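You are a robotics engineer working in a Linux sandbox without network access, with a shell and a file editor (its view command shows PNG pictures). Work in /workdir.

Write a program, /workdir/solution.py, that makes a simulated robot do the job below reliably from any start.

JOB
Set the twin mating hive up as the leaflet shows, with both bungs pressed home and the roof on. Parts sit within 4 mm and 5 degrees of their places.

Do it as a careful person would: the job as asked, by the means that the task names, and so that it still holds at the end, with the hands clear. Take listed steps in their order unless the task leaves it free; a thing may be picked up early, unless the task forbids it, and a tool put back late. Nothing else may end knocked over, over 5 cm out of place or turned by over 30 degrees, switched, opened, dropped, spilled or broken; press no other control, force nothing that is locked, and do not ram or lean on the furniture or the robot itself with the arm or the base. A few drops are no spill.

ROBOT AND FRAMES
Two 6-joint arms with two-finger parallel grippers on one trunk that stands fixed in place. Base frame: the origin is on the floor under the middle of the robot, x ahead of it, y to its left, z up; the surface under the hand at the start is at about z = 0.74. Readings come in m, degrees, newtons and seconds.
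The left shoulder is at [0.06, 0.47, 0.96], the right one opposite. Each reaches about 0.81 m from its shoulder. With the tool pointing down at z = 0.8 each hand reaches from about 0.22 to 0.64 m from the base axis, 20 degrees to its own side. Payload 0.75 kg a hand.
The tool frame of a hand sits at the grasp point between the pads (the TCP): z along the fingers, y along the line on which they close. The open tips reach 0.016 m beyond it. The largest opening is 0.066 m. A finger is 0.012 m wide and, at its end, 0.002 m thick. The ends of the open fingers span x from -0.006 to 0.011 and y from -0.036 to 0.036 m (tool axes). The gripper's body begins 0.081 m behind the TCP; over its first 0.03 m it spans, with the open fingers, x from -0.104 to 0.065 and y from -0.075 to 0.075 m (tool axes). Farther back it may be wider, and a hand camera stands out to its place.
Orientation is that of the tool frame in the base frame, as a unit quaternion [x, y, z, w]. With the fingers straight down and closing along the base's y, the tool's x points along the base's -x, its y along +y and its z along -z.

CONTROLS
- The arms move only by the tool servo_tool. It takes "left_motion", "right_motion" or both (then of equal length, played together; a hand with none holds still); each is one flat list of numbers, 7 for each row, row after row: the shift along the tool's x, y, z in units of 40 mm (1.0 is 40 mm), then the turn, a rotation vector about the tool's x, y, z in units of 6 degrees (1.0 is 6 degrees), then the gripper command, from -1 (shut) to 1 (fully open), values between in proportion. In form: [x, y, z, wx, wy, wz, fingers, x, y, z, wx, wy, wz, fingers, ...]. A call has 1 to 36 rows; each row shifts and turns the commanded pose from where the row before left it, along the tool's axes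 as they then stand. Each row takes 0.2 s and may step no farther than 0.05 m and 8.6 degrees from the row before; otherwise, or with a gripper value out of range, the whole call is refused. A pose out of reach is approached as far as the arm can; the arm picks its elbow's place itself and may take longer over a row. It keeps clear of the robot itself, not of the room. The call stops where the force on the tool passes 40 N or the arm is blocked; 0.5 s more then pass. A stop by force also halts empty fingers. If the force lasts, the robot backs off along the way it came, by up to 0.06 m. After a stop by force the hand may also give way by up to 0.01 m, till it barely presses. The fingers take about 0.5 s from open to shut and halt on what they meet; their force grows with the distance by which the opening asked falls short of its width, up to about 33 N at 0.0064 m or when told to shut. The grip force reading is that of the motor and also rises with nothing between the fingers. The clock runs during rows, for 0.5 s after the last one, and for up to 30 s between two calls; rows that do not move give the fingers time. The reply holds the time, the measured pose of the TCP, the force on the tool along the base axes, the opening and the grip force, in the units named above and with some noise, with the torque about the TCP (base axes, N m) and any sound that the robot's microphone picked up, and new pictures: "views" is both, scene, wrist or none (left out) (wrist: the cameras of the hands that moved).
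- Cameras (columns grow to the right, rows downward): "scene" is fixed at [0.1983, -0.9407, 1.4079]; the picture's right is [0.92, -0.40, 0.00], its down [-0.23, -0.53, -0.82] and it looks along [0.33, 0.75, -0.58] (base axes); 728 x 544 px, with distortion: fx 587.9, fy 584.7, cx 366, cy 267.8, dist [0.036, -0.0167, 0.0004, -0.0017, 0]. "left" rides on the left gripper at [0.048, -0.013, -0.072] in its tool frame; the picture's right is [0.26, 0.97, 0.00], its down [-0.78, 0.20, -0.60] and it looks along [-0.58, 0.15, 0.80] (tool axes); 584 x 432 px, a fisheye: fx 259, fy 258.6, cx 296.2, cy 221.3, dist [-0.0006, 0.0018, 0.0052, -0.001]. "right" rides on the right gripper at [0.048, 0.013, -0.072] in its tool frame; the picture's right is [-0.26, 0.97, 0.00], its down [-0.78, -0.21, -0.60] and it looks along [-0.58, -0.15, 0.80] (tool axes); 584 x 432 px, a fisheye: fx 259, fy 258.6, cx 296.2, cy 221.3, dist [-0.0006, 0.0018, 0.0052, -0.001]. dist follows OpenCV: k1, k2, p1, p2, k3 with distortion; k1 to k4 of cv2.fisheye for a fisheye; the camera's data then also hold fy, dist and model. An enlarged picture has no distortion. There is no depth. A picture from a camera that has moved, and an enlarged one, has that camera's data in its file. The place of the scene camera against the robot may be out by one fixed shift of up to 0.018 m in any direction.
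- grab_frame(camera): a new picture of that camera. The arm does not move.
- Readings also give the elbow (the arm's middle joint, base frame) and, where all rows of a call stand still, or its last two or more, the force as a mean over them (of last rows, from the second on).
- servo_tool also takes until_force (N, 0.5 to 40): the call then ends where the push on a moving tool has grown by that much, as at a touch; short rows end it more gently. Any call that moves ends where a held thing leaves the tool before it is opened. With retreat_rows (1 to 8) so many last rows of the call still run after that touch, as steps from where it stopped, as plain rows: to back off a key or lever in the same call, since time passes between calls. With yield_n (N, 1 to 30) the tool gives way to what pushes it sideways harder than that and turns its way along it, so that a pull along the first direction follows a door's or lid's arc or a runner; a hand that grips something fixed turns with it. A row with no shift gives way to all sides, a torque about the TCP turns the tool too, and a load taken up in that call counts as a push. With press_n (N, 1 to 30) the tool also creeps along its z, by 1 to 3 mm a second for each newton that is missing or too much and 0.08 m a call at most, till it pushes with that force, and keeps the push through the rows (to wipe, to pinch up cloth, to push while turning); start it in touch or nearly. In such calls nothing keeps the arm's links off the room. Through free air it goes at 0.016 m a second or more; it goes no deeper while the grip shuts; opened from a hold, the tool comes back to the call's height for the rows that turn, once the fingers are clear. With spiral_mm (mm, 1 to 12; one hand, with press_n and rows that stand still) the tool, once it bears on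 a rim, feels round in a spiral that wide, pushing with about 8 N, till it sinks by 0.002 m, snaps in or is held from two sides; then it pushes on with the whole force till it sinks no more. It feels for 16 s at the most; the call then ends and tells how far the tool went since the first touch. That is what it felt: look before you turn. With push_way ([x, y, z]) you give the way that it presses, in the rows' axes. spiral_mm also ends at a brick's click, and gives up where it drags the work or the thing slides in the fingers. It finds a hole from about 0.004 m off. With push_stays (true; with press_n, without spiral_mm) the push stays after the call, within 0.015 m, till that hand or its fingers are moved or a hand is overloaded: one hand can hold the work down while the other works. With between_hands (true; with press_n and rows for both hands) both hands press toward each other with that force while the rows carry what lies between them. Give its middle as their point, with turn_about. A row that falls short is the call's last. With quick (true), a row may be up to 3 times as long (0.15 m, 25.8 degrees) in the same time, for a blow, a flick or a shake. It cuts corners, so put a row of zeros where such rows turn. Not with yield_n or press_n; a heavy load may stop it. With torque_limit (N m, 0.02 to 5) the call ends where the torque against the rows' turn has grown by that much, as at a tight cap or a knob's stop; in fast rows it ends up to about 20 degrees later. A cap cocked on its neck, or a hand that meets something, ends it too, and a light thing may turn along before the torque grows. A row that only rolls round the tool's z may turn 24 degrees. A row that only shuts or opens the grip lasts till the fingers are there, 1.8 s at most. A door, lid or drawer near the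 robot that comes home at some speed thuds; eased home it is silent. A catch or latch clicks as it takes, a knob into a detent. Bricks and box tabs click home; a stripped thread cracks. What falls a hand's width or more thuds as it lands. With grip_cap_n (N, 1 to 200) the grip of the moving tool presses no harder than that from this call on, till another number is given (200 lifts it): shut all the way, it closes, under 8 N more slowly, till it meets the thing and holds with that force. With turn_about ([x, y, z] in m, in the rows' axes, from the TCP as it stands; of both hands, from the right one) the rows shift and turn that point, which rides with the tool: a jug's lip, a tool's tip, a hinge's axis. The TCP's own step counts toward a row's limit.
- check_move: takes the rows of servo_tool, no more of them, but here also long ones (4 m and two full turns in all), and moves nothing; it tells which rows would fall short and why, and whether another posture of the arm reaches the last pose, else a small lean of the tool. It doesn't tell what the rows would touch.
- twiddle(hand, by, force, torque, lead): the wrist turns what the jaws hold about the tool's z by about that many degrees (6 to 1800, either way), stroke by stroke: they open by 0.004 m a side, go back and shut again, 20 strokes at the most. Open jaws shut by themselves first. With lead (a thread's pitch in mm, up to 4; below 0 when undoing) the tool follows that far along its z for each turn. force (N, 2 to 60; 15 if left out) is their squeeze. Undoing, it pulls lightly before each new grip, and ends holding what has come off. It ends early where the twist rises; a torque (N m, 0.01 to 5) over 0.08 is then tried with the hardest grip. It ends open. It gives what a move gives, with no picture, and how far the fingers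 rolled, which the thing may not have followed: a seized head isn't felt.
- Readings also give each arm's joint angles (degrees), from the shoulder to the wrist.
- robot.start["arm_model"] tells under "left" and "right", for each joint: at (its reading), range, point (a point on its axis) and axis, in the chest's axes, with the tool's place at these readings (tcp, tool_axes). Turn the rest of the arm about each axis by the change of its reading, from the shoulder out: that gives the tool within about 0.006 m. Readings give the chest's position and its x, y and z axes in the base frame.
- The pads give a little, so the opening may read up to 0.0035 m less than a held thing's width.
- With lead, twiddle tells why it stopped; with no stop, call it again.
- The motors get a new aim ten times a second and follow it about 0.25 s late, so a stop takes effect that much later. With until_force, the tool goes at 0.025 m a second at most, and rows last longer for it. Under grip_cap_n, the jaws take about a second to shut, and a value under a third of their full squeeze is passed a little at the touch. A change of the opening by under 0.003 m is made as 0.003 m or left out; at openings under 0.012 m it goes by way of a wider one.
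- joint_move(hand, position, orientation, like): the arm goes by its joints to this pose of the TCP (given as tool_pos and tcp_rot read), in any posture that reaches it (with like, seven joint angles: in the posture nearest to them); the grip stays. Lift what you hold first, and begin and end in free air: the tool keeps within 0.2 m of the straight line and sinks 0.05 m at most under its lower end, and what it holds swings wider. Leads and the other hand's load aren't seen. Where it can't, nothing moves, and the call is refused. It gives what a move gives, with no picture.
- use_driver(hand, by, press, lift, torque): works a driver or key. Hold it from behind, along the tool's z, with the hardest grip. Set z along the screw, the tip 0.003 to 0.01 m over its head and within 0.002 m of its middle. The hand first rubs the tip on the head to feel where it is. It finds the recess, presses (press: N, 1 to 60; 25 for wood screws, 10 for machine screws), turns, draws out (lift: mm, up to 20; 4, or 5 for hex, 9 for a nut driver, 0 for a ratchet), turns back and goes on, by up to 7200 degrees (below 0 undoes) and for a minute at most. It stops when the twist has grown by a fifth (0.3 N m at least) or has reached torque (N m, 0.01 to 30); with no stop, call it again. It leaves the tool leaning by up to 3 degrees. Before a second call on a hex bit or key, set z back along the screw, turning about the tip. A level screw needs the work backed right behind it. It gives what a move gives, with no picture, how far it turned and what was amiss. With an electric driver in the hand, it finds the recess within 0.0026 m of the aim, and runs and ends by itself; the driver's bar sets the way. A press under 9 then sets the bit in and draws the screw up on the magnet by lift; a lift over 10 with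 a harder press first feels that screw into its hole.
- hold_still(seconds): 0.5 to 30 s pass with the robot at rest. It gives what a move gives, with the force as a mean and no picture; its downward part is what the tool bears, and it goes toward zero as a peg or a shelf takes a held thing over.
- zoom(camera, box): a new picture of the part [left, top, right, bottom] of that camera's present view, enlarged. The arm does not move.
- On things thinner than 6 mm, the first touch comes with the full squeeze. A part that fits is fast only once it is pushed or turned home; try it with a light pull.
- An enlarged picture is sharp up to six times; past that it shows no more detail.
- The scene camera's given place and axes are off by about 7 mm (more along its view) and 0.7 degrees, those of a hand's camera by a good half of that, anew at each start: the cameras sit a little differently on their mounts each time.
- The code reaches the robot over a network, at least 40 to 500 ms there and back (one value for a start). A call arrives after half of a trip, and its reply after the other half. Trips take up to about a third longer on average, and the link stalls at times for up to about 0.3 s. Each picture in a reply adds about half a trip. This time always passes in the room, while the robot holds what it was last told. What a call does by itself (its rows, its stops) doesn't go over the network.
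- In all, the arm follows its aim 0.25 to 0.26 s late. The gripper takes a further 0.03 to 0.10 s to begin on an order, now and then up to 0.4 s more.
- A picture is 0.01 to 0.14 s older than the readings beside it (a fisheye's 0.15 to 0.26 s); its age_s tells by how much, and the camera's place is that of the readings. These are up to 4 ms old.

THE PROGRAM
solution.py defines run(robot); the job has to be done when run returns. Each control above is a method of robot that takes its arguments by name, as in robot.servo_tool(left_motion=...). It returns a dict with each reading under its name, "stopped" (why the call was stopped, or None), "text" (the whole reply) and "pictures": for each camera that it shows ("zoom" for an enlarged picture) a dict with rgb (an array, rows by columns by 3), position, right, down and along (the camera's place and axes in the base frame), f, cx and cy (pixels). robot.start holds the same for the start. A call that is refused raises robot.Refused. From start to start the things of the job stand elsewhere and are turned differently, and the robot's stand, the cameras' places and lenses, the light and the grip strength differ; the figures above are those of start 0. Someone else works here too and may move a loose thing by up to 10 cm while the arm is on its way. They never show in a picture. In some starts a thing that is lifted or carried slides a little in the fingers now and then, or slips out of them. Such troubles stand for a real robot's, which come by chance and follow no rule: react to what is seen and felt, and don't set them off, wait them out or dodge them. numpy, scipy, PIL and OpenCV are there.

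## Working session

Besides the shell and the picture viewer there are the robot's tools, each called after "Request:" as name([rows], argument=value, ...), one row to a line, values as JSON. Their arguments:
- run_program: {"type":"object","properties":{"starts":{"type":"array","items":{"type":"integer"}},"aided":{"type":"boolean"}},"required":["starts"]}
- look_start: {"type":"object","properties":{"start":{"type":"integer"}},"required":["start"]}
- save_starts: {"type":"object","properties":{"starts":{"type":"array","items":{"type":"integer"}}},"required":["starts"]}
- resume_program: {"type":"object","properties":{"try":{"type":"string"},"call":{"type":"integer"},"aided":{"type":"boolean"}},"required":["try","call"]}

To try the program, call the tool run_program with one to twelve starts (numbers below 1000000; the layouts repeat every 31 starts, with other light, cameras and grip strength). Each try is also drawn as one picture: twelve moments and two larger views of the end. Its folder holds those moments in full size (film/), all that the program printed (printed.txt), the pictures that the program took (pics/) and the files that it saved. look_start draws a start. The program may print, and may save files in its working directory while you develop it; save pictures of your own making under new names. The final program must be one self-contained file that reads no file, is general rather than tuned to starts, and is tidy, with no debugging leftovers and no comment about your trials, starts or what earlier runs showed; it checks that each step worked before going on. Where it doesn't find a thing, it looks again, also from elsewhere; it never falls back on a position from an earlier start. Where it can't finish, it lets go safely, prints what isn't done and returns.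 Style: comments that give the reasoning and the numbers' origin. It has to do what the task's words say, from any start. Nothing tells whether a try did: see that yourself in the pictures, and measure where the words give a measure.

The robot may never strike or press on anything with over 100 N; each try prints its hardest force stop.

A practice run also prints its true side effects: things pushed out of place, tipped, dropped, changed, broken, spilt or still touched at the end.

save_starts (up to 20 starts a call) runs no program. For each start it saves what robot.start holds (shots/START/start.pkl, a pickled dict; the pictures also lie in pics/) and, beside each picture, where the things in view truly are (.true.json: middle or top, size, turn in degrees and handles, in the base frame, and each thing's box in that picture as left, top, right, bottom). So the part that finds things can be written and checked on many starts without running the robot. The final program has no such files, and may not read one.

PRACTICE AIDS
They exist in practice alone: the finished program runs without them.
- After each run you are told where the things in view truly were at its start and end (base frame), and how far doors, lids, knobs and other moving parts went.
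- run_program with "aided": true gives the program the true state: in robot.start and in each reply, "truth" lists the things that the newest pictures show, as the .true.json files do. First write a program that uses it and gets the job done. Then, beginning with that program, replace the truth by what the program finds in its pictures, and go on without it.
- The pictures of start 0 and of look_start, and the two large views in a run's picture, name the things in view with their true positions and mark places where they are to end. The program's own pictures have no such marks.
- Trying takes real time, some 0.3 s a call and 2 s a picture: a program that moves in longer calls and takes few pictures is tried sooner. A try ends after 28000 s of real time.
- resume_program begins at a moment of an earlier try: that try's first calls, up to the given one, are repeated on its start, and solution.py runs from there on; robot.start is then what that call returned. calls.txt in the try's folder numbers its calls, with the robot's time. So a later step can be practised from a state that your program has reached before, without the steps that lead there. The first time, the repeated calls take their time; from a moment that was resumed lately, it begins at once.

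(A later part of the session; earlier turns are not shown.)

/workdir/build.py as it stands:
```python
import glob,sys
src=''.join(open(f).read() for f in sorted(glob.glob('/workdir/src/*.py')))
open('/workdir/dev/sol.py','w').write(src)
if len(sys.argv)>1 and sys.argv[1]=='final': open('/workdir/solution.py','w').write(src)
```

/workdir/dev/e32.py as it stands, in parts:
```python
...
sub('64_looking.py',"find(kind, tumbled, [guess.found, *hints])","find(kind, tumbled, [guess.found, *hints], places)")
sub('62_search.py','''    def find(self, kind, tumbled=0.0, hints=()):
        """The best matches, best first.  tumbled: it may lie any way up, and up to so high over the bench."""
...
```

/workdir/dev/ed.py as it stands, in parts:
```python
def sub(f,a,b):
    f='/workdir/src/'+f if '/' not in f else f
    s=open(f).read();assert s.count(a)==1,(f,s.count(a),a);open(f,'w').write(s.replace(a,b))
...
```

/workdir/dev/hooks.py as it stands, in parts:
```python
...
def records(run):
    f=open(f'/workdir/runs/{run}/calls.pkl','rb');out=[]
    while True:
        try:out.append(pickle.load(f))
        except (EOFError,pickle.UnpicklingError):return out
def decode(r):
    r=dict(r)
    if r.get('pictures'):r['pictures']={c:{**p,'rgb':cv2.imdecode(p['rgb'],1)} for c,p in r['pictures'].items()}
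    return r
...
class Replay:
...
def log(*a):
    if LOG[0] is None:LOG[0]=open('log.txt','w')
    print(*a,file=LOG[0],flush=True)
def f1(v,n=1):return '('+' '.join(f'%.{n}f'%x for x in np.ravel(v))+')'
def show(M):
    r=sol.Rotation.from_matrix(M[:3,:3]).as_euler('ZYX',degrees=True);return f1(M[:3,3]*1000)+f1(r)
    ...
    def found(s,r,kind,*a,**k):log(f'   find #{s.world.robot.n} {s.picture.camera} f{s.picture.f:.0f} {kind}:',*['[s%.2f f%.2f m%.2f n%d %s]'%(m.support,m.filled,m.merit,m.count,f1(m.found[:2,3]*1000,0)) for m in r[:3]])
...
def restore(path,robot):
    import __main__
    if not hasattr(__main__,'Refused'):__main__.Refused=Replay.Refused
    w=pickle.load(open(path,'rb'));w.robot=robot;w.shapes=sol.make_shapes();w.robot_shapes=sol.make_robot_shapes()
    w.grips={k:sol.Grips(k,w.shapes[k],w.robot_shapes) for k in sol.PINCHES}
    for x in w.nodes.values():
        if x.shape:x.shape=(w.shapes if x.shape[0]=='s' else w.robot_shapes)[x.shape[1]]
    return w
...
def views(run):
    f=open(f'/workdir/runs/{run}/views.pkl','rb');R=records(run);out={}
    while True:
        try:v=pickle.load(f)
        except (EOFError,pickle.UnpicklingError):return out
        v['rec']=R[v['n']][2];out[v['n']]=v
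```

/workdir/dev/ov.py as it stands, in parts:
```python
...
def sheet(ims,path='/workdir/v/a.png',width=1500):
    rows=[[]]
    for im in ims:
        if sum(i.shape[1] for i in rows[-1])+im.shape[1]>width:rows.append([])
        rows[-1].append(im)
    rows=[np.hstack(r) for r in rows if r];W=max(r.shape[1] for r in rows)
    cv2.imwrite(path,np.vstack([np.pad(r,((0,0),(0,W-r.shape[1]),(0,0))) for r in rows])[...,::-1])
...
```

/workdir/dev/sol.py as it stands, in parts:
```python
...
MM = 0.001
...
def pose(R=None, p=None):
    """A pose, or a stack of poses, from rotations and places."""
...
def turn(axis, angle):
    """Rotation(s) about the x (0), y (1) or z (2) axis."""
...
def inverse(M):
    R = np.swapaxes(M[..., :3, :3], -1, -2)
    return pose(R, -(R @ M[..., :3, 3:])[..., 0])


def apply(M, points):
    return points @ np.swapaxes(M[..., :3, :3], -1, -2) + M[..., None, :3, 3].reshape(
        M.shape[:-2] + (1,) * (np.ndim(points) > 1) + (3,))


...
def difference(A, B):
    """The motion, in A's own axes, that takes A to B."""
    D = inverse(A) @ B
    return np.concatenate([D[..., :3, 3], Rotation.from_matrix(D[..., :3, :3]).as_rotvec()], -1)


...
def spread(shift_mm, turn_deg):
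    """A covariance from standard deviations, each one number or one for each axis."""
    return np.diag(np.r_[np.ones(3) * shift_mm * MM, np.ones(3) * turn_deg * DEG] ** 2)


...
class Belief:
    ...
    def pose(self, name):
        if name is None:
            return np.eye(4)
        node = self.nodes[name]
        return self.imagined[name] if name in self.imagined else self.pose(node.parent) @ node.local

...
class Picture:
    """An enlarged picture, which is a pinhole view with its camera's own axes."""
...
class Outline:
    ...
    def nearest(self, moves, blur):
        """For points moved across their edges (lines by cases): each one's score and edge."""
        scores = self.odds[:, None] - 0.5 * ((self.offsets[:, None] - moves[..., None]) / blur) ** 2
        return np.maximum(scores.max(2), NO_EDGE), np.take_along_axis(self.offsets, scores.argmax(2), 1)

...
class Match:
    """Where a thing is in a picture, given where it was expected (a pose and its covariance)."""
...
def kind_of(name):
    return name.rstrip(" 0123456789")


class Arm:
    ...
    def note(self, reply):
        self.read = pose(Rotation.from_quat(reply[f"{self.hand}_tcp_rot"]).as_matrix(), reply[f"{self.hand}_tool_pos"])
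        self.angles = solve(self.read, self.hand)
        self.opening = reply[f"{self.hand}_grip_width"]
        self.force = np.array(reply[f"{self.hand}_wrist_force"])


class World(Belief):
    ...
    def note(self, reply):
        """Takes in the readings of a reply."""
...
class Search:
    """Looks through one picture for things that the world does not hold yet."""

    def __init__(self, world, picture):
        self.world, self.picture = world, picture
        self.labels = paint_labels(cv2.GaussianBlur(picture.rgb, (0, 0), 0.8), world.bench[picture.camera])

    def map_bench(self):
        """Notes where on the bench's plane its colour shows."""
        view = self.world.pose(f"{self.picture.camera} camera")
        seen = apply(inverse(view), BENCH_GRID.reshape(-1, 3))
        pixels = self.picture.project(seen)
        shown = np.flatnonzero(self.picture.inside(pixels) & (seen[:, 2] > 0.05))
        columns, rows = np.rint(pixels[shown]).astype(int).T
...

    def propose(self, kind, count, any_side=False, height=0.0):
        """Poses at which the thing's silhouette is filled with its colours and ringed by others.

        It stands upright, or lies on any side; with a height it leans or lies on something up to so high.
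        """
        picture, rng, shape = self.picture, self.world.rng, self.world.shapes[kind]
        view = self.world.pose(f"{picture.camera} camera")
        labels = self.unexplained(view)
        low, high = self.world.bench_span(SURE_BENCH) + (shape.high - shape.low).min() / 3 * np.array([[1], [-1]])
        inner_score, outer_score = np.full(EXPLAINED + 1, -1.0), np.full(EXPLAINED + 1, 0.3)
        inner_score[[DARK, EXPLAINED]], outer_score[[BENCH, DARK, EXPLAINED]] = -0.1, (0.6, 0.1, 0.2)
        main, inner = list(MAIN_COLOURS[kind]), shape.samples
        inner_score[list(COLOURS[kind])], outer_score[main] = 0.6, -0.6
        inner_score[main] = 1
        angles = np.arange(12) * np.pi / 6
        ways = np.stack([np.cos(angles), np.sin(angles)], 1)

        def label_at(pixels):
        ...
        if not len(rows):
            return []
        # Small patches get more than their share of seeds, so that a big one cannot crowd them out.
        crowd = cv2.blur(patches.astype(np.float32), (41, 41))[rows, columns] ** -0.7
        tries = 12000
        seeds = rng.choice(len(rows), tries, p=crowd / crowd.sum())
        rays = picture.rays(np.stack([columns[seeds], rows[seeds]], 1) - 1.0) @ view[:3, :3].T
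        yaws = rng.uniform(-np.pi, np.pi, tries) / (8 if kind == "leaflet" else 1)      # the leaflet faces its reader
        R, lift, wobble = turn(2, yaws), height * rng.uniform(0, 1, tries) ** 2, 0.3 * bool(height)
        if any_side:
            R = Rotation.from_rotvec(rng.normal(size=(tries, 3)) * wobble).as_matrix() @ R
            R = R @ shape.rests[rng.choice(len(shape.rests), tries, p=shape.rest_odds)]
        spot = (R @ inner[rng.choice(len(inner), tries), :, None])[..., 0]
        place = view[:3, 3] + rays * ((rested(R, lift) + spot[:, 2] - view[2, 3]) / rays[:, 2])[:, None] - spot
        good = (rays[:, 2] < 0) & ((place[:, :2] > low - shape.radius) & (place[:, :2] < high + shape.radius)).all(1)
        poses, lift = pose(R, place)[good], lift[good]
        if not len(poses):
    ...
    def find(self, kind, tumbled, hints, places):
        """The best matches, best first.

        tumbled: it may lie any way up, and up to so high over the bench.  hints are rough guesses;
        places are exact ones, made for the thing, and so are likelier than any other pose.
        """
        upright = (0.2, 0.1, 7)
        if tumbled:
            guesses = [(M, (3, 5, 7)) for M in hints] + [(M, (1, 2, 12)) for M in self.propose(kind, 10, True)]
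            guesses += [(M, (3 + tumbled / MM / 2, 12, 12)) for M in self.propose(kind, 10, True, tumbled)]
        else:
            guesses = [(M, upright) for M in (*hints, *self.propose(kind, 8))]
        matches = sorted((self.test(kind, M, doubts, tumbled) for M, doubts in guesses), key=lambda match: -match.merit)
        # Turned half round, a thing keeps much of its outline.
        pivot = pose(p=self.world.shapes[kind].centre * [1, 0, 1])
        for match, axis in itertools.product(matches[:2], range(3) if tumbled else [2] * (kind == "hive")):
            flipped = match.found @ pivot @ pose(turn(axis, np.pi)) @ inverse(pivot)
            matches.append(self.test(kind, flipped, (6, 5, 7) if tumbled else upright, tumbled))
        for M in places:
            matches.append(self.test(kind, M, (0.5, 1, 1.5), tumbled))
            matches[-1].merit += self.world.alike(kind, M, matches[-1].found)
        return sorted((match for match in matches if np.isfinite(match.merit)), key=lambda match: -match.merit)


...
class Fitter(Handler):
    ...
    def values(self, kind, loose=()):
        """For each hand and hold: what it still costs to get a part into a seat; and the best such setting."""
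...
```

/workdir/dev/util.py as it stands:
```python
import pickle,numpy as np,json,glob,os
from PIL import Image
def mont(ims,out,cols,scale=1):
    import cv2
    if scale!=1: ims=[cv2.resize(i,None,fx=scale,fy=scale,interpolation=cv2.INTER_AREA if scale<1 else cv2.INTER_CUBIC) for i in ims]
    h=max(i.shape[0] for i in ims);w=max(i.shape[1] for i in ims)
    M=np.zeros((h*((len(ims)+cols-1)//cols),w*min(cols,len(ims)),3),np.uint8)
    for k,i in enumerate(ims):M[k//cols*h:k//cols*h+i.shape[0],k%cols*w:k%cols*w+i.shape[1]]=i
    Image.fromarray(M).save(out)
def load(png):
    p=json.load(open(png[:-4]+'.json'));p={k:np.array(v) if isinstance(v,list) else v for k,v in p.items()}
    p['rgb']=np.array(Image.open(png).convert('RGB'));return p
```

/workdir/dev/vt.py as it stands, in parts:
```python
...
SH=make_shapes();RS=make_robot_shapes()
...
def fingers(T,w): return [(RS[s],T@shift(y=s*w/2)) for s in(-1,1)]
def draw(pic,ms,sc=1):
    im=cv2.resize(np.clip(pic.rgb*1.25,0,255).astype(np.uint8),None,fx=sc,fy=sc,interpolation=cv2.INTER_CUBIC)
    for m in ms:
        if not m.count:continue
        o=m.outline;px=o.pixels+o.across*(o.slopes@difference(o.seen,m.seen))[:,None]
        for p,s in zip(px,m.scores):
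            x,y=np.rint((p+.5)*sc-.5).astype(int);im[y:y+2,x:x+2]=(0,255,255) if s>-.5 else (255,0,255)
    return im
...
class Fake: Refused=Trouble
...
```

```bash
cd /workdir/dev && ./seg 039_start8 305 392 'LOSE|enter|CLOSEUP|SEEK|GRIP|TROUBLE' | cut -c1-150 | head -50; sed -n 104,121p hooks.py; cat t12.py | head -40; cat vt.py
```

```text
 GRIP #305 frame 3 q(-30 25 103 31 29 124) F(0 0 3) w20.8
TROUBLE #309 the left arm stopped: injected drop
 LOSE #310 frame 3 err(42 -68 73) yaw35 tilt24/82
SEEK ['frame 3']
 enter frame 3 (561.5 485.4 736.7)(-93.6 -1.6 91.2) err(-13 131 -63) yaw86 tilt91/0
CLOSEUP #320 frame 3 left
 LOSE #321 frame 3 err(-13 131 -63) yaw86 tilt91/0
 enter frame 3 (426.7 636.5 791.7)(41.6 -84.5 -42.2) err(-148 280 -4) yaw42 tilt86/0
CLOSEUP #325 frame 3 left
 LOSE #326 frame 3 err(-148 280 -4) yaw42 tilt86/0
 enter frame 3 (528.6 310.0 754.0)(179.6 0.2 0.4) err(-2 1 0) yaw-0 tilt0/0
CLOSEUP #332 frame 3 right
 LOSE #333 frame 3 err(-3 2 0) yaw-0 tilt0/0
SEEK ['frame 3']
 enter frame 3 (558.1 477.0 741.0)(-93.7 -1.7 90.7) err(-17 123 -59) yaw86 tilt91/0
CLOSEUP #344 frame 3 left
 LOSE #345 frame 3 err(-17 123 -59) yaw86 tilt91/0
 enter frame 3 (512.0 276.8 753.7)(-178.2 2.6 -1.9) err(-20 -34 -0) yaw2 tilt3/0
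CLOSEUP #349 frame 3 left
 LOSE #350 frame 3 err(-20 -34 -0) yaw2 tilt3/0
 enter frame 3 (434.6 297.7 820.3)(-90.4 14.0 -91.3) err(3 19 -31) yaw90 tilt91/82
CLOSEUP #354 frame 3 left
 LOSE #355 frame 3 err(11 10 -13) yaw89 tilt73/82
 enter frame 3 (445.1 291.4 822.7)(-90.6 7.6 -72.0) err(11 10 -14) yaw89 tilt72/82
 GRIP #365 frame 1 q(-12 42 67 -2 79 -13) F(-1 1 4) w20.8
TROUBLE #369 the left arm stopped: injected drop
 LOSE #370 frame 1 err(-79 72 148) yaw12 tilt1/82
SEEK ['frame 1']
 enter frame 1 (527.2 311.1 754.0)(179.6 0.1 -0.3) err(-3 2 -0) yaw-0 tilt0/0
CLOSEUP #379 frame 1 left
 LOSE #388 frame 2 err(-8 55 0) yaw4 tilt0/0
TROUBLE #388 the left hand missed the frame 2
SEEK ['frame 2']
    d,t=min((((np.array(t['centre'])-o)@Rz-sol.apply(S,w.shapes[k].centre),t) for t in T for S in sol.SEATS[k]),key=lambda e:np.linalg.norm(e[0]))
    return f1(d*1000,0)+'t%d'%t['tilt']
def checkpoint(w,tag):
    r=w.robot;w.robot=None;keep={k:w.__dict__.pop(k) for k in('shapes','robot_shapes','grips','_m','_pic') if k in w.__dict__}
    sh={n:x.shape for n,x in w.nodes.items()};ids={id(v):('s',k) for k,v in keep['shapes'].items()}|{id(v):('r',k) for k,v in keep['robot_shapes'].items()}
    for x in w.nodes.values():x.shape=ids.get(id(x.shape))
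    os.makedirs('cp',exist_ok=True);pickle.dump(w,open(f'cp/{r.n+r.base}.pkl','wb'))
    for n,x in w.nodes.items():x.shape=sh[n]
    w.robot=r;w.__dict__.update(keep);log(f'CHECKPOINT {r.n+r.base} {tag}')
def restore(path,robot):
    import __main__
    if not hasattr(__main__,'Refused'):__main__.Refused=Replay.Refused
    w=pickle.load(open(path,'rb'));w.robot=robot;w.shapes=sol.make_shapes();w.robot_shapes=sol.make_robot_shapes()
    w.grips={k:sol.Grips(k,w.shapes[k],w.robot_shapes) for k in sol.PINCHES}
    for x in w.nodes.values():
        if x.shape:x.shape=(w.shapes if x.shape[0]=='s' else w.robot_shapes)[x.shape[1]]
    return w
Recorder.base=0;Replay.base=0
"""whole-view proposals, entering the best if right; prints rank of the true candidate"""
from t10 import *
from t11 import PAL
RUNS=['010_start3','010_start9','010_start15','010_start18','013_start0','013_start6','013_start12','013_start16']
ims=[]
for run in RUNS[int(sys.argv[1])::2]:
    rb=Replay(run);w=Mover(rb);T=true_things(rb.start['truth'])
    for m,k,r in rb.recs[1:]:
        if m=='servo_tool':w.note(r)
        else:break
    pic=Picture(decode(r)['pictures']['zoom'],'scene');w.bench['scene']=bench_tint(pic,w.bench['scene']);t=time.time();S=Search(w,pic);S.map_bench();s='';ms=[]
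    for name in INVENTORY:
        kind=kind_of(name);F=S.find(kind,.02 if kind=='slide' else 0)
        ok=[i for i,f in enumerate(F) if (err(kind,f.found,T)[0]<45 and (err(kind,f.found,T)[1]%180<15 or kind in('slide','hive'))) or (name in ROUGH and f.support>.35)]
        if ok:f=F[ok[0]];w.enter(name,f,kind=='slide');ms.append(f);s+=f' {name}:%s%.2f'%('' if ok[0]==0 else f'#{ok[0]}/',f.support)
        else:s+=f' {name.upper()}:NO(%.2f)'%(F[0].support if F else 0)
    print(run,'%.0fs'%(time.time()-t),w.bench_span().ravel(),s);Image=draw(pic,ms);cv2.imwrite(f'/tmp/{run}.png',Image[...,::-1])
"""dev helpers for vision tests"""
import sys;sys.path.insert(0,'/workdir/dev')
import pickle,time
from sol import *
import sol
from util import mont
np.set_printoptions(precision=2,suppress=True,linewidth=170)
SH=make_shapes();RS=make_robot_shapes()
NM={'twin mating hive':'hive','divider':'divider','mini frame':'frame','mini feeder':'feeder','inner cover':'cover','mating hive roof':'roof','queen guard slide':'slide','cork bung':'bung'}
def true_things(truth,fixed=True):
    o=[]
    for t in truth:
        k=NM.get(t['name'])
        if not k: continue
        c=np.array(t['centre'],float);R=turn(2,t['yaw']*DEG)
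        if k=='slide':
            R=R@turn(0,t['tilt']*DEG);o.append((k,pose(R,c-R@[0,-.012,.0275])));continue
        c[2]=t['foot_top_z'][0]
        if k=='hive':c+=R@[0,.01,0]
        o.append((k,pose(R,c)))
        if k=='divider' and fixed:
            o+=[('divider stand',pose(p=c-[0,0,.008])),('rack',pose(p=c+[.175,-.067,-.008])),('slide stand',pose(p=c+[-.025,-.557,-.008]))]
    return o
def given(p): return pose(Rotation.from_matrix(np.array([p['right'],p['down'],p['along']]).T).as_matrix(),p['position'])
def angles_of(r,h):
    q=np.radians(r[h+'_joint angles']);s=SIDE[h];return np.array([s*q[0],q[1],q[3],s*q[4],q[5],s*q[6]])
def fingers(T,w): return [(RS[s],T@shift(y=s*w/2)) for s in(-1,1)]
def draw(pic,ms,sc=1):
    im=cv2.resize(np.clip(pic.rgb*1.25,0,255).astype(np.uint8),None,fx=sc,fy=sc,interpolation=cv2.INTER_CUBIC)
    for m in ms:
        if not m.count:continue
        o=m.outline;px=o.pixels+o.across*(o.slopes@difference(o.seen,m.seen))[:,None]
        for p,s in zip(px,m.scores):
            x,y=np.rint((p+.5)*sc-.5).astype(int);im[y:y+2,x:x+2]=(0,255,255) if s>-.5 else (255,0,255)
    return im
def crop(v,shape,M,others=(),size=430,lines=True,pad=1.15):
    """crop of view v round a shape with its visible edges"""
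    pic=Picture(v['data'],v['cam']);seen=inverse(v['V'])@M;px=pic.project(apply(seen,shape.corners))
    c=(px.min(0)+px.max(0))/2;r=np.ptp(px,axis=0).max()/2*pad;k=size/2/r
    A=np.array([[k,0,size/2-k*c[0]],[0,k,size/2-k*c[1]]]);im=cv2.warpAffine(v['data']['rgb'],A,(size,size),flags=cv2.INTER_CUBIC)
    im=np.clip((im.astype(float)-30)*1.45,0,255).astype(np.uint8)
    if lines:
        P=apply(seen,shape.points);u=pic.project(P);bodies=[(shape,M)]+list(others)
        d=np.max([trace(bodies,v['V'],pic.rays(u+e))[0] for e in([.02,.01],[-.02,-.01],[.01,-.02],[-.01,.02])],0)
        u=np.rint(u[d>P[:,2]-.0004]@A[:,:2].T+A[:,2]).astype(int);u=u[((u>=0)&(u<size)).all(1)];im[u[:,1],u[:,0]]=(0,255,255)
    return im
def best_views(VIEWS,kind,shape,n=4,need=.9,offset=np.eye(4),spreadout=True):
    c=[]
    for v in VIEWS:
        pic=None
        for name,M in v['things'].items():
            if kind_of(name)!=kind:continue
            M=M@offset;X=apply(inverse(v['V'])@M,shape.corners);d=v['data'];u=X[:,:2]/X[:,2:]*d['f']+[d['cx'],d['cy']]
            if (X[:,2]<.02).any() or ((u>0)&(u<d['rgb'].shape[1::-1])).all(1).mean()<need:continue
            oth=[b for T,w in v['hands'].values() for b in fingers(T,w)]+[(SH[kind_of(m)],Y) for m,Y in v['things'].items() if kind_of(m) in('hive','roof') and m!=name]
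            if (trace(oth,v['V'],X/X[:,2:])[0]<X[:,2]-.02).mean()>1-need+.15:continue
            c.append((d['f']/X[:,2].mean(),unit(inverse(inverse(v['V'])@M)[:3,3]),v,M))
    out=[]
    for s,dirn,v,M in sorted(c,key=lambda x:-x[0]):
        if all(dirn@o[0]<.93 for o in out):out.append((dirn,v,M))
    return [(v,M) for _,v,M in out[:n]]
class Fake: Refused=Trouble
def shot(s):
    """start, truth and the undistorted scene picture"""
    import json
    r=pickle.load(open(f'/workdir/shots/{s}/start.pkl','rb'));seen={}
    for c in('scene','left','right'):
        for t in json.load(open(f'/workdir/shots/{s}/pics/000_{c}.true.json'))['things']:seen[t['name'],tuple(t['centre'])]=t
    p=r['pictures']['scene'];K=np.array([[p['f'],0,p['cx']-.5],[0,p['fy'],p['cy']-.5],[0,0,1]]);K2=K.copy();K2[1,1]=p['f']
    return r,list(seen.values()),dict(rgb=cv2.undistort(p['rgb'],K,np.array(p['dist']),None,K2),f=p['f'],cx=p['cx'],cy=p['cy'])
NA='BENCH GREEN WOOD BROWN CORK WAX WHITE YELLOW SLATE METAL DARK OTHER BLUE'.split()
```

```bash
cd /workdir && sed -n 1,136p src/60_world.py; sed -n 110,236p src/50_vision.py
```

```text
# ---------------------------------------------------------------------------------------------
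# The world as the program knows it: the robot's readings, the belief, and looking at things.
# ---------------------------------------------------------------------------------------------

# A hand truly lies off its reading by the joints' zero errors, a shift of the arm's foot, a shift
# of the fingers and some sag.  These constants are learnt while looking; here are their spreads.
ARM_CONSTANTS = np.r_[np.array([1.3, 0.8, 1.0, 2.5, 1.3, 1.5]) * DEG, [3.5 * MM] * 3, [0.4 * DEG] * 3,
                      [1.5 * MM] * 3, [0.7 * DEG] * 3]
ARM_REST = spread(0.9, 0.25)        # what the constants leave unexplained; it changes with the posture
READING_NOISE = spread(0.15, 0.06)
# Spots a centimetre apart, over all that may be bench.
BENCH_GRID = np.stack(np.meshgrid(np.arange(0.15, 1.05, 0.01), np.arange(-0.9, 0.85, 0.01), TABLE_Z, indexing="ij"),
                      -1)[:, :, 0]


def arm_error(angles, hand):
    """How the arm's constants move the tool, in its own axes."""
    J, foot = jacobian(angles, hand), adjoint(inverse(forward(angles, hand)) @ pose(p=shoulder(hand)))
    # Gravity bends the elbow and the wrist by the share of their longest levers that it has.
    return np.hstack([J, foot, np.eye(6)[:, :3], J[:, 2:5] * levers(angles, hand)[2:5] / (0.5, 0.2, 0.2)])


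def camera_pose(data):
    axes = np.array([data["right"], data["down"], data["along"]]).T
    return pose(Rotation.from_matrix(axes).as_matrix(), data["position"])


def kind_of(name):
    return name.rstrip(" 0123456789")


class Arm:
    """One arm's latest readings."""

    def __init__(self, hand, reply):
        self.hand = hand
        self.note(reply)

    def note(self, reply):
        self.read = pose(Rotation.from_quat(reply[f"{self.hand}_tcp_rot"]).as_matrix(), reply[f"{self.hand}_tool_pos"])
        self.angles = solve(self.read, self.hand)
        self.opening = reply[f"{self.hand}_grip_width"]
        self.force = np.array(reply[f"{self.hand}_wrist_force"])


class World(Belief):
    def __init__(self, robot):
        super().__init__()
        self.robot, self.rng = robot, np.random.default_rng(0)
        self.shapes, self.robot_shapes = make_shapes(), make_robot_shapes()
        self.things, self.bench, self.bench_seen, self.heard = [], {}, np.zeros(BENCH_GRID.shape[:2], bool), ""
        self.lenses = {camera: (data["f"], np.array([data["cx"], data["cy"]]), np.array(data["rgb"].shape[1::-1]))
                       for camera, data in robot.start["pictures"].items()}
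        # The cameras' spreads are those that the robot's description gives.
        self.add("scene camera", None, camera_pose(robot.start["pictures"]["scene"]), spread([9, 9, 12], 0.6))
        self.arms = {hand: Arm(hand, robot.start) for hand in HANDS}
        for hand, arm in self.arms.items():
            self.add(f"{hand} constants", None, np.zeros(len(ARM_CONSTANTS)), np.diag(ARM_CONSTANTS ** 2))
            self.add(hand, None, arm.read, np.zeros((6, 6)))
            self.follow(hand, arm.read, arm.angles, 0)
            mount = inverse(arm.read) @ camera_pose(robot.start["pictures"][hand])
            self.add(f"{hand} camera", hand, mount, spread([2.8, 2.8, 3.8], 0.3))
            self.set_fingers(hand)

    def follow(self, hand, read_before, angles_before, kept):
        """Moves a hand's node to its new reading; only the share `kept` of its unexplained error stays."""
        arm, node, constants = self.arms[hand], self.nodes[hand], self.nodes[f"{hand} constants"]
        change = arm_error(arm.angles, hand) - kept * arm_error(angles_before, hand)
        node.local = arm.read @ motion(kept * difference(read_before, node.local) + change @ constants.local)
        H = np.zeros((6, len(self.cov)))
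        H[:, node.index], H[:, constants.index] = kept * np.eye(6), change
        self.carry(hand, H)
        self.loosen(hand, (1 - kept ** 2) * ARM_REST + READING_NOISE)

    def set_fingers(self, hand):
        for side in (-1, 1):
            self.add(f"{hand} finger {side + 1}", hand, shift(y=side * self.arms[hand].opening / 2),
                     spread([0.1, 0.2, 0.1], 0.1), self.robot_shapes[side])

    def note(self, reply):
        """Takes in the readings of a reply."""
        self.heard += str(reply.get("heard", ""))
        for hand, arm in self.arms.items():
            read, angles = arm.read, arm.angles
            arm.note(reply)
            if not np.array_equal(read, arm.read):
                self.follow(hand, read, angles, np.exp(-np.linalg.norm(arm.angles - angles) / (50 * DEG)))
            self.set_fingers(hand)

    def reading_for(self, hand, tool):
        """What the hand has to read for it to truly lie at a pose."""
        arm, constants = self.arms[hand], self.nodes[f"{hand} constants"].local
        error = difference(arm.read, self.pose(hand))
        angles = solve(tool @ inverse(motion(error)), hand)
        error += (arm_error(angles, hand) - arm_error(arm.angles, hand)) @ constants
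        return tool @ inverse(motion(error))

    def bodies(self, without=None):
        """Everything that can hide something in a picture."""
        found = [(node.shape, self.pose(name)) for name, node in self.nodes.items() if node.shape and name != without]
        for hand, arm in self.arms.items():
            frames = links(arm.angles, hand)
            found += [(self.robot_shapes["palm"], self.pose(hand)), (self.robot_shapes["forearm"], frames[3]),
                      (self.robot_shapes["upper arm"], frames[1])]
        return found

    def bench_span(self, *more):
        """The corners of the rectangle round all that was seen of the bench."""
        spots = np.vstack([BENCH_GRID[self.bench_seen][:, :2], *more])
        return np.array([spots.min(0), spots.max(0)])

    def corners(self, *names):
        return np.vstack([apply(self.pose(name), self.nodes[name].shape.corners) for name in names])

    def middle(self, name):
        return apply(self.pose(name), self.nodes[name].shape.centre)

    def footprint(self, name):
        return footprint(apply(self.pose(name), self.nodes[name].shape.hull))

    def apart(self, name, other):
        """The gap between two things as seen from above."""
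        return ground_gap(self.footprint(name), self.footprint(other))

    def alike(self, kind, A, B):
        """Whether two poses of a thing are much the same."""
        shape = self.shapes[kind]
        if np.linalg.norm(apply(A, shape.centre) - apply(B, shape.centre)) > 0.008 + shape.radius / 10:
            return False
        if kind in ("bung", "flask"):
            return A[:3, 2] @ B[:3, 2] > 0.95
        angle = gap(A, B)[1] if kind in ("hive", "slide", "leaflet") else min(gap(A, B)[1], gap(A @ HALF_TURN, B)[1])
        return angle < 18 * DEG

        across = unit(along[:, ::-1] * [-1, 1])
        depth = np.maximum(*(trace(bodies, view, picture.rays(pixels[keep] + side * 0.02 * across[keep]))[0]
                             for side in (-1, 1)))
        keep = keep[depth > points[keep, 2] - 0.4 * MM][:2 * most]
        (depth_a, body_a, paint_a, normal_a), (depth_b, body_b, paint_b, normal_b) = (
            trace(bodies, view, picture.rays(pixels[keep] + side * 1.5 * across[keep])) for side in (-1, 1))
        own_depth, slack = points[keep, 2], 2 * MM + 8 * points[keep, 2] / picture.f
        shows = (paint_a != paint_b) | ((normal_a * normal_b).sum(1) < 0.8) | (abs(depth_a - depth_b) > slack)
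        covered = ((body_a != 0) & (depth_a < own_depth - slack)) | ((body_b != 0) & (depth_b < own_depth - slack))
        good = np.flatnonzero(shows & ~covered)[:most]
        keep = keep[good]
        self.paints = np.stack([paint_a[good], paint_b[good]], 1)
        self.pixels, self.across, self.count = pixels[keep], across[keep], len(keep)
        self.pixel_size = points[keep, 2] / picture.f
        # How far each point moves across its edge for a small motion of the thing.
        pull = np.c_[self.across, -(self.across * picture.rays(self.pixels)[:, :2]).sum(1)] / self.pixel_size[:, None]
        pull = pull @ seen[:3, :3]
        self.points = shape.points[keep]
        self.slopes = np.c_[pull, np.cross(self.points, pull)]

    def search(self, reach, kept=6):
        """Finds the likeliest edges on each line: their offsets, and the log odds that they are the thing's."""
        steps = np.arange(-reach - 3, reach + 4.0)
        line = self.pixels[:, None] + self.across[:, None] * steps[:, None]
        beside = 1.5 * self.across[:, None, ::-1] * [-1, 1]
        rgb = sum(self.picture.colours(line + side * beside) for side in (-1, 0, 1)) / 3
        strength = np.linalg.norm(rgb[:, 3:-1] - rgb[:, 1:-3], axis=2)
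        before, at, after = strength[:, :-2], strength[:, 1:-1], strength[:, 2:]
        rows, columns = np.nonzero((at > before) & (at >= after) & (at > 2) & self.picture.inside(line[:, 3:-3]))
        before, at, after = before[rows, columns], at[rows, columns], after[rows, columns]
        change = tint(rgb[rows, columns + 5]) - tint(rgb[rows, columns + 1])
        expected = (TINTS[self.paints[:, 1]] - TINTS[self.paints[:, 0]])[rows]
        # Shading changes brightness much and hue little; so near an edge, blur leaves about 0.7 of a contrast.
        sigma = [0.35, 0.018, 0.025] + abs(expected) * [0, 0.25, 0.25] + abs(change[:, :1]) * [0.2, 0.04, 0.07]
        sigma[np.maximum(rgb[rows, columns + 5], rgb[rows, columns + 1]).max(1) > 240] += 0, 0.05, 0.07     # clipped
        sigma[(self.paints == OTHER).any(1)[rows]] = 0.4, 0.2, 0.2
        # Other edges are mostly faint grain, and else anything at all.
        clutter = (0.6 * density(change, np.array([0.04, 0.012, 0.016]))
                   + 0.4 * density(change, np.array([0.35, 0.12, 0.12])))
        odds, offsets = np.full((2, self.count, 2 * reach + 1), NO_EDGE)
        odds[rows, columns] = np.minimum(np.log(0.1 + density(change - 0.7 * expected, sigma) / (clutter + 0.05)), 3)
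        offsets[rows, columns] = columns - reach + 0.5 * (before - after) / (before - 2 * at + after)
        best = np.argsort(-odds, axis=1)[:, :kept]
        self.offsets, self.odds = np.take_along_axis(offsets, best, 1), np.take_along_axis(odds, best, 1)

    def nearest(self, moves, blur):
        """For points moved across their edges (lines by cases): each one's score and edge."""
        scores = self.odds[:, None] - 0.5 * ((self.offsets[:, None] - moves[..., None]) / blur) ** 2
        return np.maximum(scores.max(2), NO_EDGE), np.take_along_axis(self.offsets, scores.argmax(2), 1)

    def share(self):
        """The weight of one point: neighbours on an edge err together, so they count as fewer."""
        return min(0.25, 40 / self.count)

    def climb(self, root, start, tries, rng):
        """The best pose within a prior, from many first guesses at once.

        Poses are in the prior's own units: root turns them into motions.  The outline was drawn at
        start.  Edges attract from far at first and from ever nearer later.
        """
        slopes = self.slopes @ root
        width = np.sqrt((slopes ** 2).sum(1).mean() + ((slopes @ start) ** 2).mean())
        reach = int(np.clip(3 * width + 2, 4, 130))
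        self.search(reach, 4 + reach // 10)
        guesses = np.vstack([start, rng.normal(size=(tries, 6)) * 1.2])
        products = (slopes[:, :, None] * slopes[:, None]).reshape(-1, 36)
        lines, grid = np.arange(self.count)[:, None], np.arange(-reach, reach + 1.0)
        for blur in np.geomspace(max(width / 5, 1), max(width / 25, 0.6), 4):
            table, targets = self.nearest(np.tile(grid, (self.count, 1)), blur)
            for _ in range(3):
                cells = np.clip(np.rint(slopes @ (guesses - start).T).astype(int) + reach, 0, 2 * reach)
                scores = table[lines, cells]
                weights = (1 - np.exp(NO_EDGE - scores)).T * self.share() / blur ** 2
                total = self.share() * scores.sum(0) - 0.5 * (guesses ** 2).sum(1)
                pulls = (weights * (targets[lines, cells].T + slopes @ start)) @ slopes
                guesses = np.linalg.solve((weights @ products).reshape(-1, 6, 6) + np.eye(6), pulls[..., None])[..., 0]
            guesses = guesses[np.argsort(-total)[:max(len(guesses) // 2, 1)]]
        return guesses[0], np.sqrt(((slopes @ (guesses[0] - start)) ** 2).mean())


class Match:
    """Where a thing is in a picture, given where it was expected (a pose and its covariance)."""

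    def __init__(self, picture, shape, seen, cov, view, others, rng, rounds=4, tries=120):
        values, vectors = np.linalg.eigh(cov)
        root = vectors * np.sqrt(np.maximum(values, 1e-14))
        self.seen, self.count, self.support, self.score = seen, 0, 0.0, -np.inf
        self.picture, self.shape, self.view, self.others = picture, shape, view, others
        guess = np.zeros(6)
        for _ in range(rounds):
            outline = Outline(picture, shape, seen @ motion(root @ guess), view, others, 300)
            if outline.count < 12:
                return
            guess, moved = outline.climb(root, guess, tries, rng)
            if moved < 2:
                break
        outline = Outline(picture, shape, seen @ motion(root @ guess), view, others)
        if outline.count < 12:
            return
        outline.search(5, 3)
        slopes, start = outline.slopes @ root, guess
        for blur in (1.0, 0.7, 0.5, 0.5, 0.4, 0.4):
            # The shapes are true to about 0.15 mm, which shows in the closest pictures.
            noise = np.hypot(blur, 0.15 * MM / outline.pixel_size)
            moves = (slopes @ (guess - start))[:, None]
            scores, targets = (column[:, 0] for column in outline.nearest(moves, noise[:, None, None]))
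            weights = (1 - np.exp(NO_EDGE - scores)) * outline.share() / noise ** 2
            pull = (weights * (targets + slopes @ start)) @ slopes
            guess = np.linalg.solve(slopes.T * weights @ slopes + np.eye(6), pull)
        # A point supports the pose if its edge lies within what the picture and the shapes can tell.
        leeway = np.hypot(0.5, 0.4 * MM / outline.pixel_size)[:, None, None]
        scores = outline.nearest((slopes @ (guess - start))[:, None], leeway)[0][:, 0]
        self.outline, self.seen = outline, outline.seen @ motion(root @ (guess - start))
        self.count, self.support, self.score = outline.count, np.mean(scores > -0.5), scores.mean()
        # What the edges alone say, without the expectation.
        information = outline.slopes.T * weights @ outline.slopes + np.linalg.inv(spread(200, 200))
        self.noise = np.linalg.inv(information)
        self.measured = outline.seen, self.noise @ ((weights * targets) @ outline.slopes)

    def face_labels(self, bench):
        """The paints that show on the thing's visible face."""
        pixels = self.picture.project(apply(self.seen, self.shape.corners))
        low, high = np.clip([pixels.min(0), pixels.max(0)], 0, self.picture.size - 1)
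        grid = np.stack(np.meshgrid(*np.linspace(low, high, 24).T), -1).reshape(-1, 2)
        bodies = [(self.shape, self.view @ self.seen)] + self.others
        grid = grid[trace(bodies, self.view, self.picture.rays(grid))[1] == 0]
        return paint_labels(self.picture.colours(grid[None]), bench)[0] if len(grid) else np.array([OTHER])
```

```bash
cd /workdir/dev && S=360 python ov.py 039_start3 513r 519r 528r 533r 498r 503r 558r 576r
```

```text
(no output)
```

View /workdir/v/a.png

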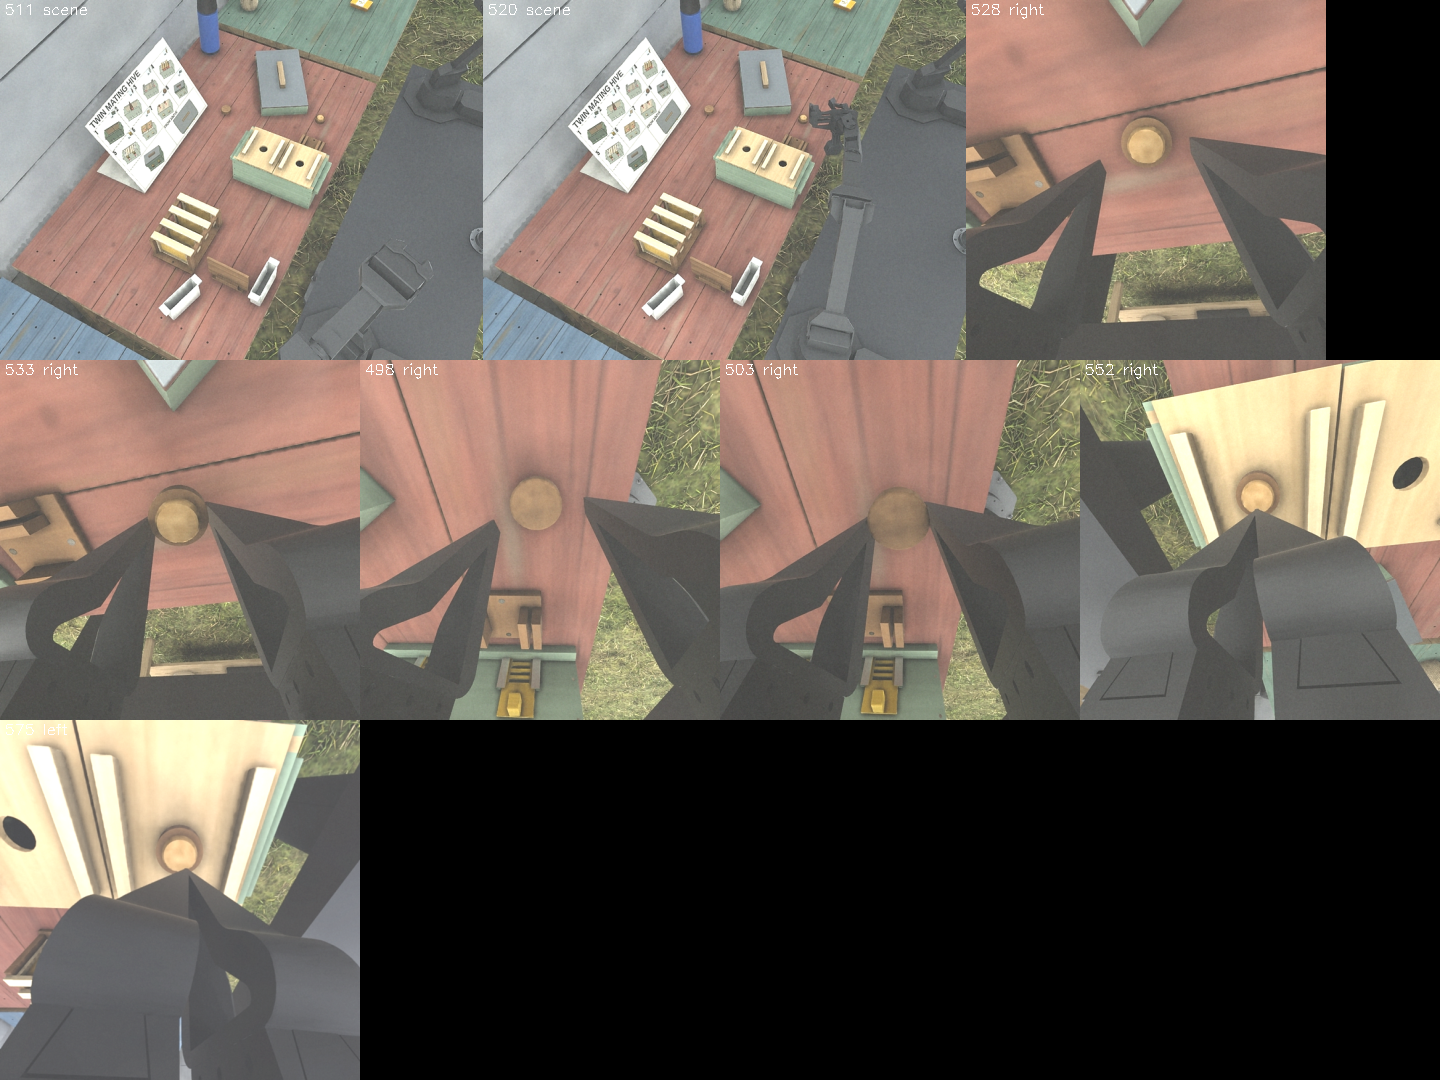

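```bash
cd /workdir/dev && sed -n 163,180p hooks.py && cat > t54.py <<'E'
"""bung in hand: upright against upside down"""
import sys;sys.path.insert(0,'/workdir/dev')
from vt import *
from hooks import *
import re,glob
rng=np.random.default_rng(0)
about=pose(p=(0,0,.0125));FL=about@pose(turn(0,np.pi))@inverse(about)
for run in sys.argv[1:]:
    V=views(run);L=open(f'/workdir/runs/{run}/log.txt').read()
    out=[]
    for m in re.finditer(r'GRIP #(\d+) (bung \d)',L):
        n=min(k for k in V if k>int(m[1]) and V[k]['cam']!='scene');v=V[n];name=m[2]
        if name not in v['things']:continue
        pic=Picture(decode(v['rec'])['pictures']['zoom'],v['cam']);M=v['things'][name]
        oth=[(SH[kind_of(k)],X) for k,X in v['things'].items() if k!=name]+[b for T,w in v['hands'].values() for b in fingers(T,w)]
        a,b=(Match(pic,SH['bung'],inverse(v['V'])@X,spread(3,4),v['V'],oth,rng) for X in(M,M@FL))
        out.append('#%d %.2f/%d %.2f/%d'%(n,a.support,a.count,b.support,b.count))
    print(run,' | '.join(out),flush=True)
E
python t54.py 039_start3 039_start2 039_start9 036_start1027 036_start1029 036_start1030 036_start1032 $(cd ../runs; ls -d 034_* 033_*)
```

```text
def install3():
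    def dump(s,pic):
        if VIEWF[0] is None:VIEWF[0]=open('views.pkl','wb')
        pickle.dump(dict(n=s.robot.n,cam=pic.camera,V=s.pose(pic.camera+' camera'),things={n:s.pose(n) for n in s.things},hands={h:(s.pose(h),a.opening) for h,a in s.arms.items()}),VIEWF[0]);VIEWF[0].flush()
    def shot(s,r,*a,**k):s._pic=r
    wrap_method(sol.World,'shoot',shot)
    wrap_method(sol.Looker,'look',lambda s,r,*a,**k:dump(s,s.__dict__.pop('_pic')))
    wrap_method(sol.Fitter,'vote',lambda s,r,*a,**k:dump(s,s.__dict__.pop('_pic')));wrap_method(sol.Fitter,'audit',lambda s,r,*a,**k:dump(s,s.__dict__.pop('_pic')))
    wrap_method(sol.Looker,'discover',lambda s,r,*a,**k:s.__dict__.pop('_pic',None))
def views(run):
    f=open(f'/workdir/runs/{run}/views.pkl','rb');R=records(run);out={}
    while True:
        try:v=pickle.load(f)
        except (EOFError,pickle.UnpicklingError):return out
        v['rec']=R[v['n']][2];out[v['n']]=v
039_start3 #503 0.77/173 0.48/284 | #533 0.82/154 0.78/285 | #670 0.60/151 0.37/142
039_start2 #347 0.79/113 0.41/224 | #373 0.77/128 0.38/235 | #415 0.89/119 0.47/231 | #442 0.91/128 0.48/239
039_start9 #449 0.88/165 0.52/281 | #477 0.85/127 0.46/234 | #503 0.67/189 0.48/228 | #523 0.84/114 0.44/220 | #597 0.80/283 0.93/167 | #612 0.75/118 0.40/225
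036_start1027 #647 0.87/135 0.48/237 | #699 0.84/106 0.41/201
036_start1029 #495 0.89/132 0.53/239 | #537 0.63/165 0.46/199
036_start1030 #579 0.95/111 0.50/221 | #621 0.88/118 0.47/232
036_start1032 #545 0.92/122 0.49/239 | #596 0.63/149 0.51/182
033_start20 #565 0.89/144 0.51/258 | #615 0.90/130 0.49/239
033_start21 #557 0.86/154 0.46/273 | #600 0.79/149 0.46/203
033_start22 #585 0.87/164 0.51/274 | #637 0.82/111 0.40/214
033_start23 #511 0.85/156 0.46/280 | #553 0.88/120 0.47/227
033_start24 #544 0.88/121 0.46/230 | #591 0.89/149 0.49/264
033_start25 #587 0.87/139 0.52/250 | #642 0.88/127 0.48/231
034_start26 #565 0.72/143 0.42/255 | #618 0.82/104 0.42/206
034_start27 #510 0.93/151 0.55/264 | #557 0.76/147 0.51/178
034_start28 #546 0.92/143 0.51/256 | #588 0.84/94 0.45/187
034_start29 #503 0.81/116 0.44/219 | #548 0.87/113 0.48/223
034_start30 #636 0.93/160 0.56/280 | #692 0.89/152 0.53/262
034_start47 #546 0.80/142 0.47/257 | #598 0.84/122 0.47/241
```

```bash
cd /workdir/dev && cat ed.py && cat > e33.py <<'E'
from ed import *
sub('62_search','''    """Looks through one picture for things that the world does not hold yet."""

    def __init__(self, world, picture):
        self.world, self.picture = world, picture
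''','''    """Looks through one picture, and between two corners on the bench, for things that the world does not hold."""

    def __init__(self, world, picture, bounds=((-1, -1), (2, 1))):
        self.world, self.picture, self.bounds = world, picture, bounds
''')
sub('62_search','''any_side=False, height=0.0):''','''any_side=False, lifts=(0, 0)):''')
sub('62_search','''        It stands upright, or lies on any side; with a height it leans or lies on something up to so high.
''','''        It stands upright, or lies on any side; with a range of lifts it leans or lies on something so high.
''')
sub('62_search','''        inner_score, outer_score =''','''        low, high = np.clip([low, high], *self.bounds)
        inner_score, outer_score =''')
sub('62_search','''turn(2, yaws), height * rng.uniform(0, 1, tries) ** 2, 0.3 * bool(height)''','''turn(2, yaws), rng.uniform(*np.sqrt(lifts), tries) ** 2, 0.3 * any(lifts)''')
sub('62_search','''            guesses += [(M, (3 + tumbled / MM / 2, 12, 12)) for M in self.propose(kind, 10, True, tumbled)]
''','''            # It may have come down beside a tall thing, or on top of it.
            for low in (0, 0.75 * tumbled)[:1 + (tumbled > 0.03)]:
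                doubts = 3 + (tumbled - low) / MM / 2, 12, 12
                guesses += [(M, doubts) for M in self.propose(kind, 10, True, (low, tumbled))]
''')
E
python e33.py && cd .. && python build.py && cd dev && cat > t55.py <<'E'
"""t55 RUN CP NAME picture-calls...: search on recorded pictures from a checkpoint"""
import sys;sys.path.insert(0,'/workdir/dev')
from vt import *
from hooks import *
from ov import sheet
run,cp,name=sys.argv[1:4];R=records(run);w=restore(f'/workdir/runs/{run}/cp/{cp}.pkl',Fake());ims=[]
last,tumbled=w.missing[name];print(show(last),tumbled);kind=kind_of(name)
for n in map(int,sys.argv[4:]):
    r=decode(R[n][2]);cam=R[n][1]['camera']
    for m,k,x in R[int(cp):n]:
        if m=='servo_tool':w.note(decode(x))
    pic=Picture(r['pictures']['zoom'],cam)
    for rep in range(3):
        t=time.time();F=Search(w,pic,last[:2,3]+[[-.2],[.2]]).find(kind,tumbled,[last],[])
        print(n,cam,'%.0fs'%(time.time()-t),*['[s%.2f f%.2f m%.2f n%d %s t%.0f]'%(m.support,m.filled,m.merit,m.count,f1(apply(m.found,SH[kind].centre)*1000,0),np.degrees(np.arccos(m.found[2,2]))) for m in F[:3]],flush=True)
        for m in F[:1]:
            o=m.outline;m.scores=o.nearest((o.slopes@difference(o.seen,m.seen))[:,None],1)[0][:,0]
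        ims.append(cv2.resize(draw(pic,F[:1]),(480,360)))
sheet(ims)
E
python t55.py 039_start5 287 "frame 3" 291 292
```

```text
def sub(f,a,b):
    f='/workdir/src/'+f if '/' not in f else f
    s=open(f).read();assert s.count(a)==1,(f,s.count(a),a);open(f,'w').write(s.replace(a,b))
def between(f,a,b,new):
    f='/workdir/src/'+f if '/' not in f else f
    s=open(f).read();i=s.index(a);j=s.index(b,i+1) if b else len(s);open(f,'w').write(s[:i]+new+s[j:])Traceback (most recent call last):
  File "/workdir/dev/e33.py", line 2, in <module>
    sub('62_search','''    """Looks through one picture for things that the world does not hold yet."""
    ~~~^^^^^^^^^^^^^^^^^^^^^^^^^^^^^^^^^^^^^^^^^^^^^^^^^^^^^^^^^^^^^^^^^^^^^^^^^^^^^^^^^^^^^^^^^^^^^^^^
    
    
    ...<5 lines>...
            self.world, self.picture, self.bounds = world, picture, bounds
            ^^^^^^^^^^^^^^^^^^^^^^^^^^^^^^^^^^^^^^^^^^^^^^^^^^^^^^^^^^^^^^
    ''')
    ^^^^
  File "/workdir/dev/ed.py", line 3, in sub
    s=open(f).read();assert s.count(a)==1,(f,s.count(a),a);open(f,'w').write(s.replace(a,b))
      ~~~~^^^
FileNotFoundError: [Errno 2] No such file or directory: '/workdir/src/62_search'
python3.13: can't open file '/workdir/dev/t55.py': [Errno 2] No such file or directory
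```

```bash
cd /workdir/dev && sed -i "s/^def sub(f,a,b):/def sub(f,a,b):\n    f=f if f.endswith('.py') else f+'.py'/; s/^def between(f,a,b,new):/def between(f,a,b,new):\n    f=f if f.endswith('.py') else f+'.py'/" ed.py && python e33.py && cd .. && python build.py && cd dev && cat > t55.py <<'E'
"""t55 RUN CP NAME picture-calls...: search on recorded pictures from a checkpoint"""
import sys;sys.path.insert(0,'/workdir/dev')
from vt import *
from hooks import *
from ov import sheet
run,cp,name=sys.argv[1:4];R=records(run);w=restore(f'/workdir/runs/{run}/cp/{cp}.pkl',Fake());ims=[]
last,tumbled=w.missing[name];print(show(last),tumbled);kind=kind_of(name)
for n in map(int,sys.argv[4:]):
    r=decode(R[n][2]);cam=R[n][1]['camera']
    for m,k,x in R[int(cp):n]:
        if m=='servo_tool':w.note(decode(x))
    pic=Picture(r['pictures']['zoom'],cam)
    for rep in range(3):
        t=time.time();F=Search(w,pic,last[:2,3]+[[-.2],[.2]]).find(kind,tumbled,[last],[])
        print(n,cam,'%.0fs'%(time.time()-t),*['[s%.2f f%.2f m%.2f n%d %s t%.0f]'%(m.support,m.filled,m.merit,m.count,f1(apply(m.found,SH[kind].centre)*1000,0),np.degrees(np.arccos(m.found[2,2]))) for m in F[:3]],flush=True)
        for m in F[:1]:
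            o=m.outline;m.scores=o.nearest((o.slopes@difference(o.seen,m.seen))[:,None],1)[0][:,0]
        ims.append(cv2.resize(draw(pic,F[:1]),(480,360)))
sheet(ims)
E
python t55.py 039_start5 287 "frame 3" 291 292
```

```text
(569.2 211.7 876.7)(-151.8 -7.7 18.0) 0.10429540497075884
291 scene 1s [s0.74 f0.71 m5.67 n105 (552 334 879) t77] [s0.69 f0.79 m5.64 n74 (579 343 875) t84] [s0.66 f0.83 m5.54 n68 (604 388 852) t81]
291 scene 1s [s0.68 f0.85 m5.97 n82 (595 356 869) t95] [s0.71 f0.78 m5.70 n100 (557 374 859) t69] [s0.63 f0.87 m5.68 n73 (591 353 870) t86]
291 scene 1s [s0.71 f0.80 m5.63 n78 (562 414 840) t76] [s0.70 f0.81 m5.57 n69 (590 392 851) t86] [s0.64 f0.81 m5.43 n88 (562 414 840) t76]
292 scene 6s [s0.54 f1.00 m5.91 n206 (584 367 800) t78] [s0.47 f1.00 m5.33 n133 (562 377 795) t84] [s0.43 f1.00 m5.26 n244 (584 369 800) t101]
292 scene 5s [s0.43 f0.86 m5.13 n129 (544 374 796) t83] [s0.28 f0.94 m4.71 n153 (559 379 797) t82] [s0.30 f0.85 m4.63 n246 (546 380 798) t83]
292 scene 5s [s0.57 f0.99 m5.85 n282 (557 354 803) t69] [s0.54 f1.00 m5.76 n188 (584 372 801) t76] [s0.54 f0.99 m5.54 n232 (547 353 807) t104]
```

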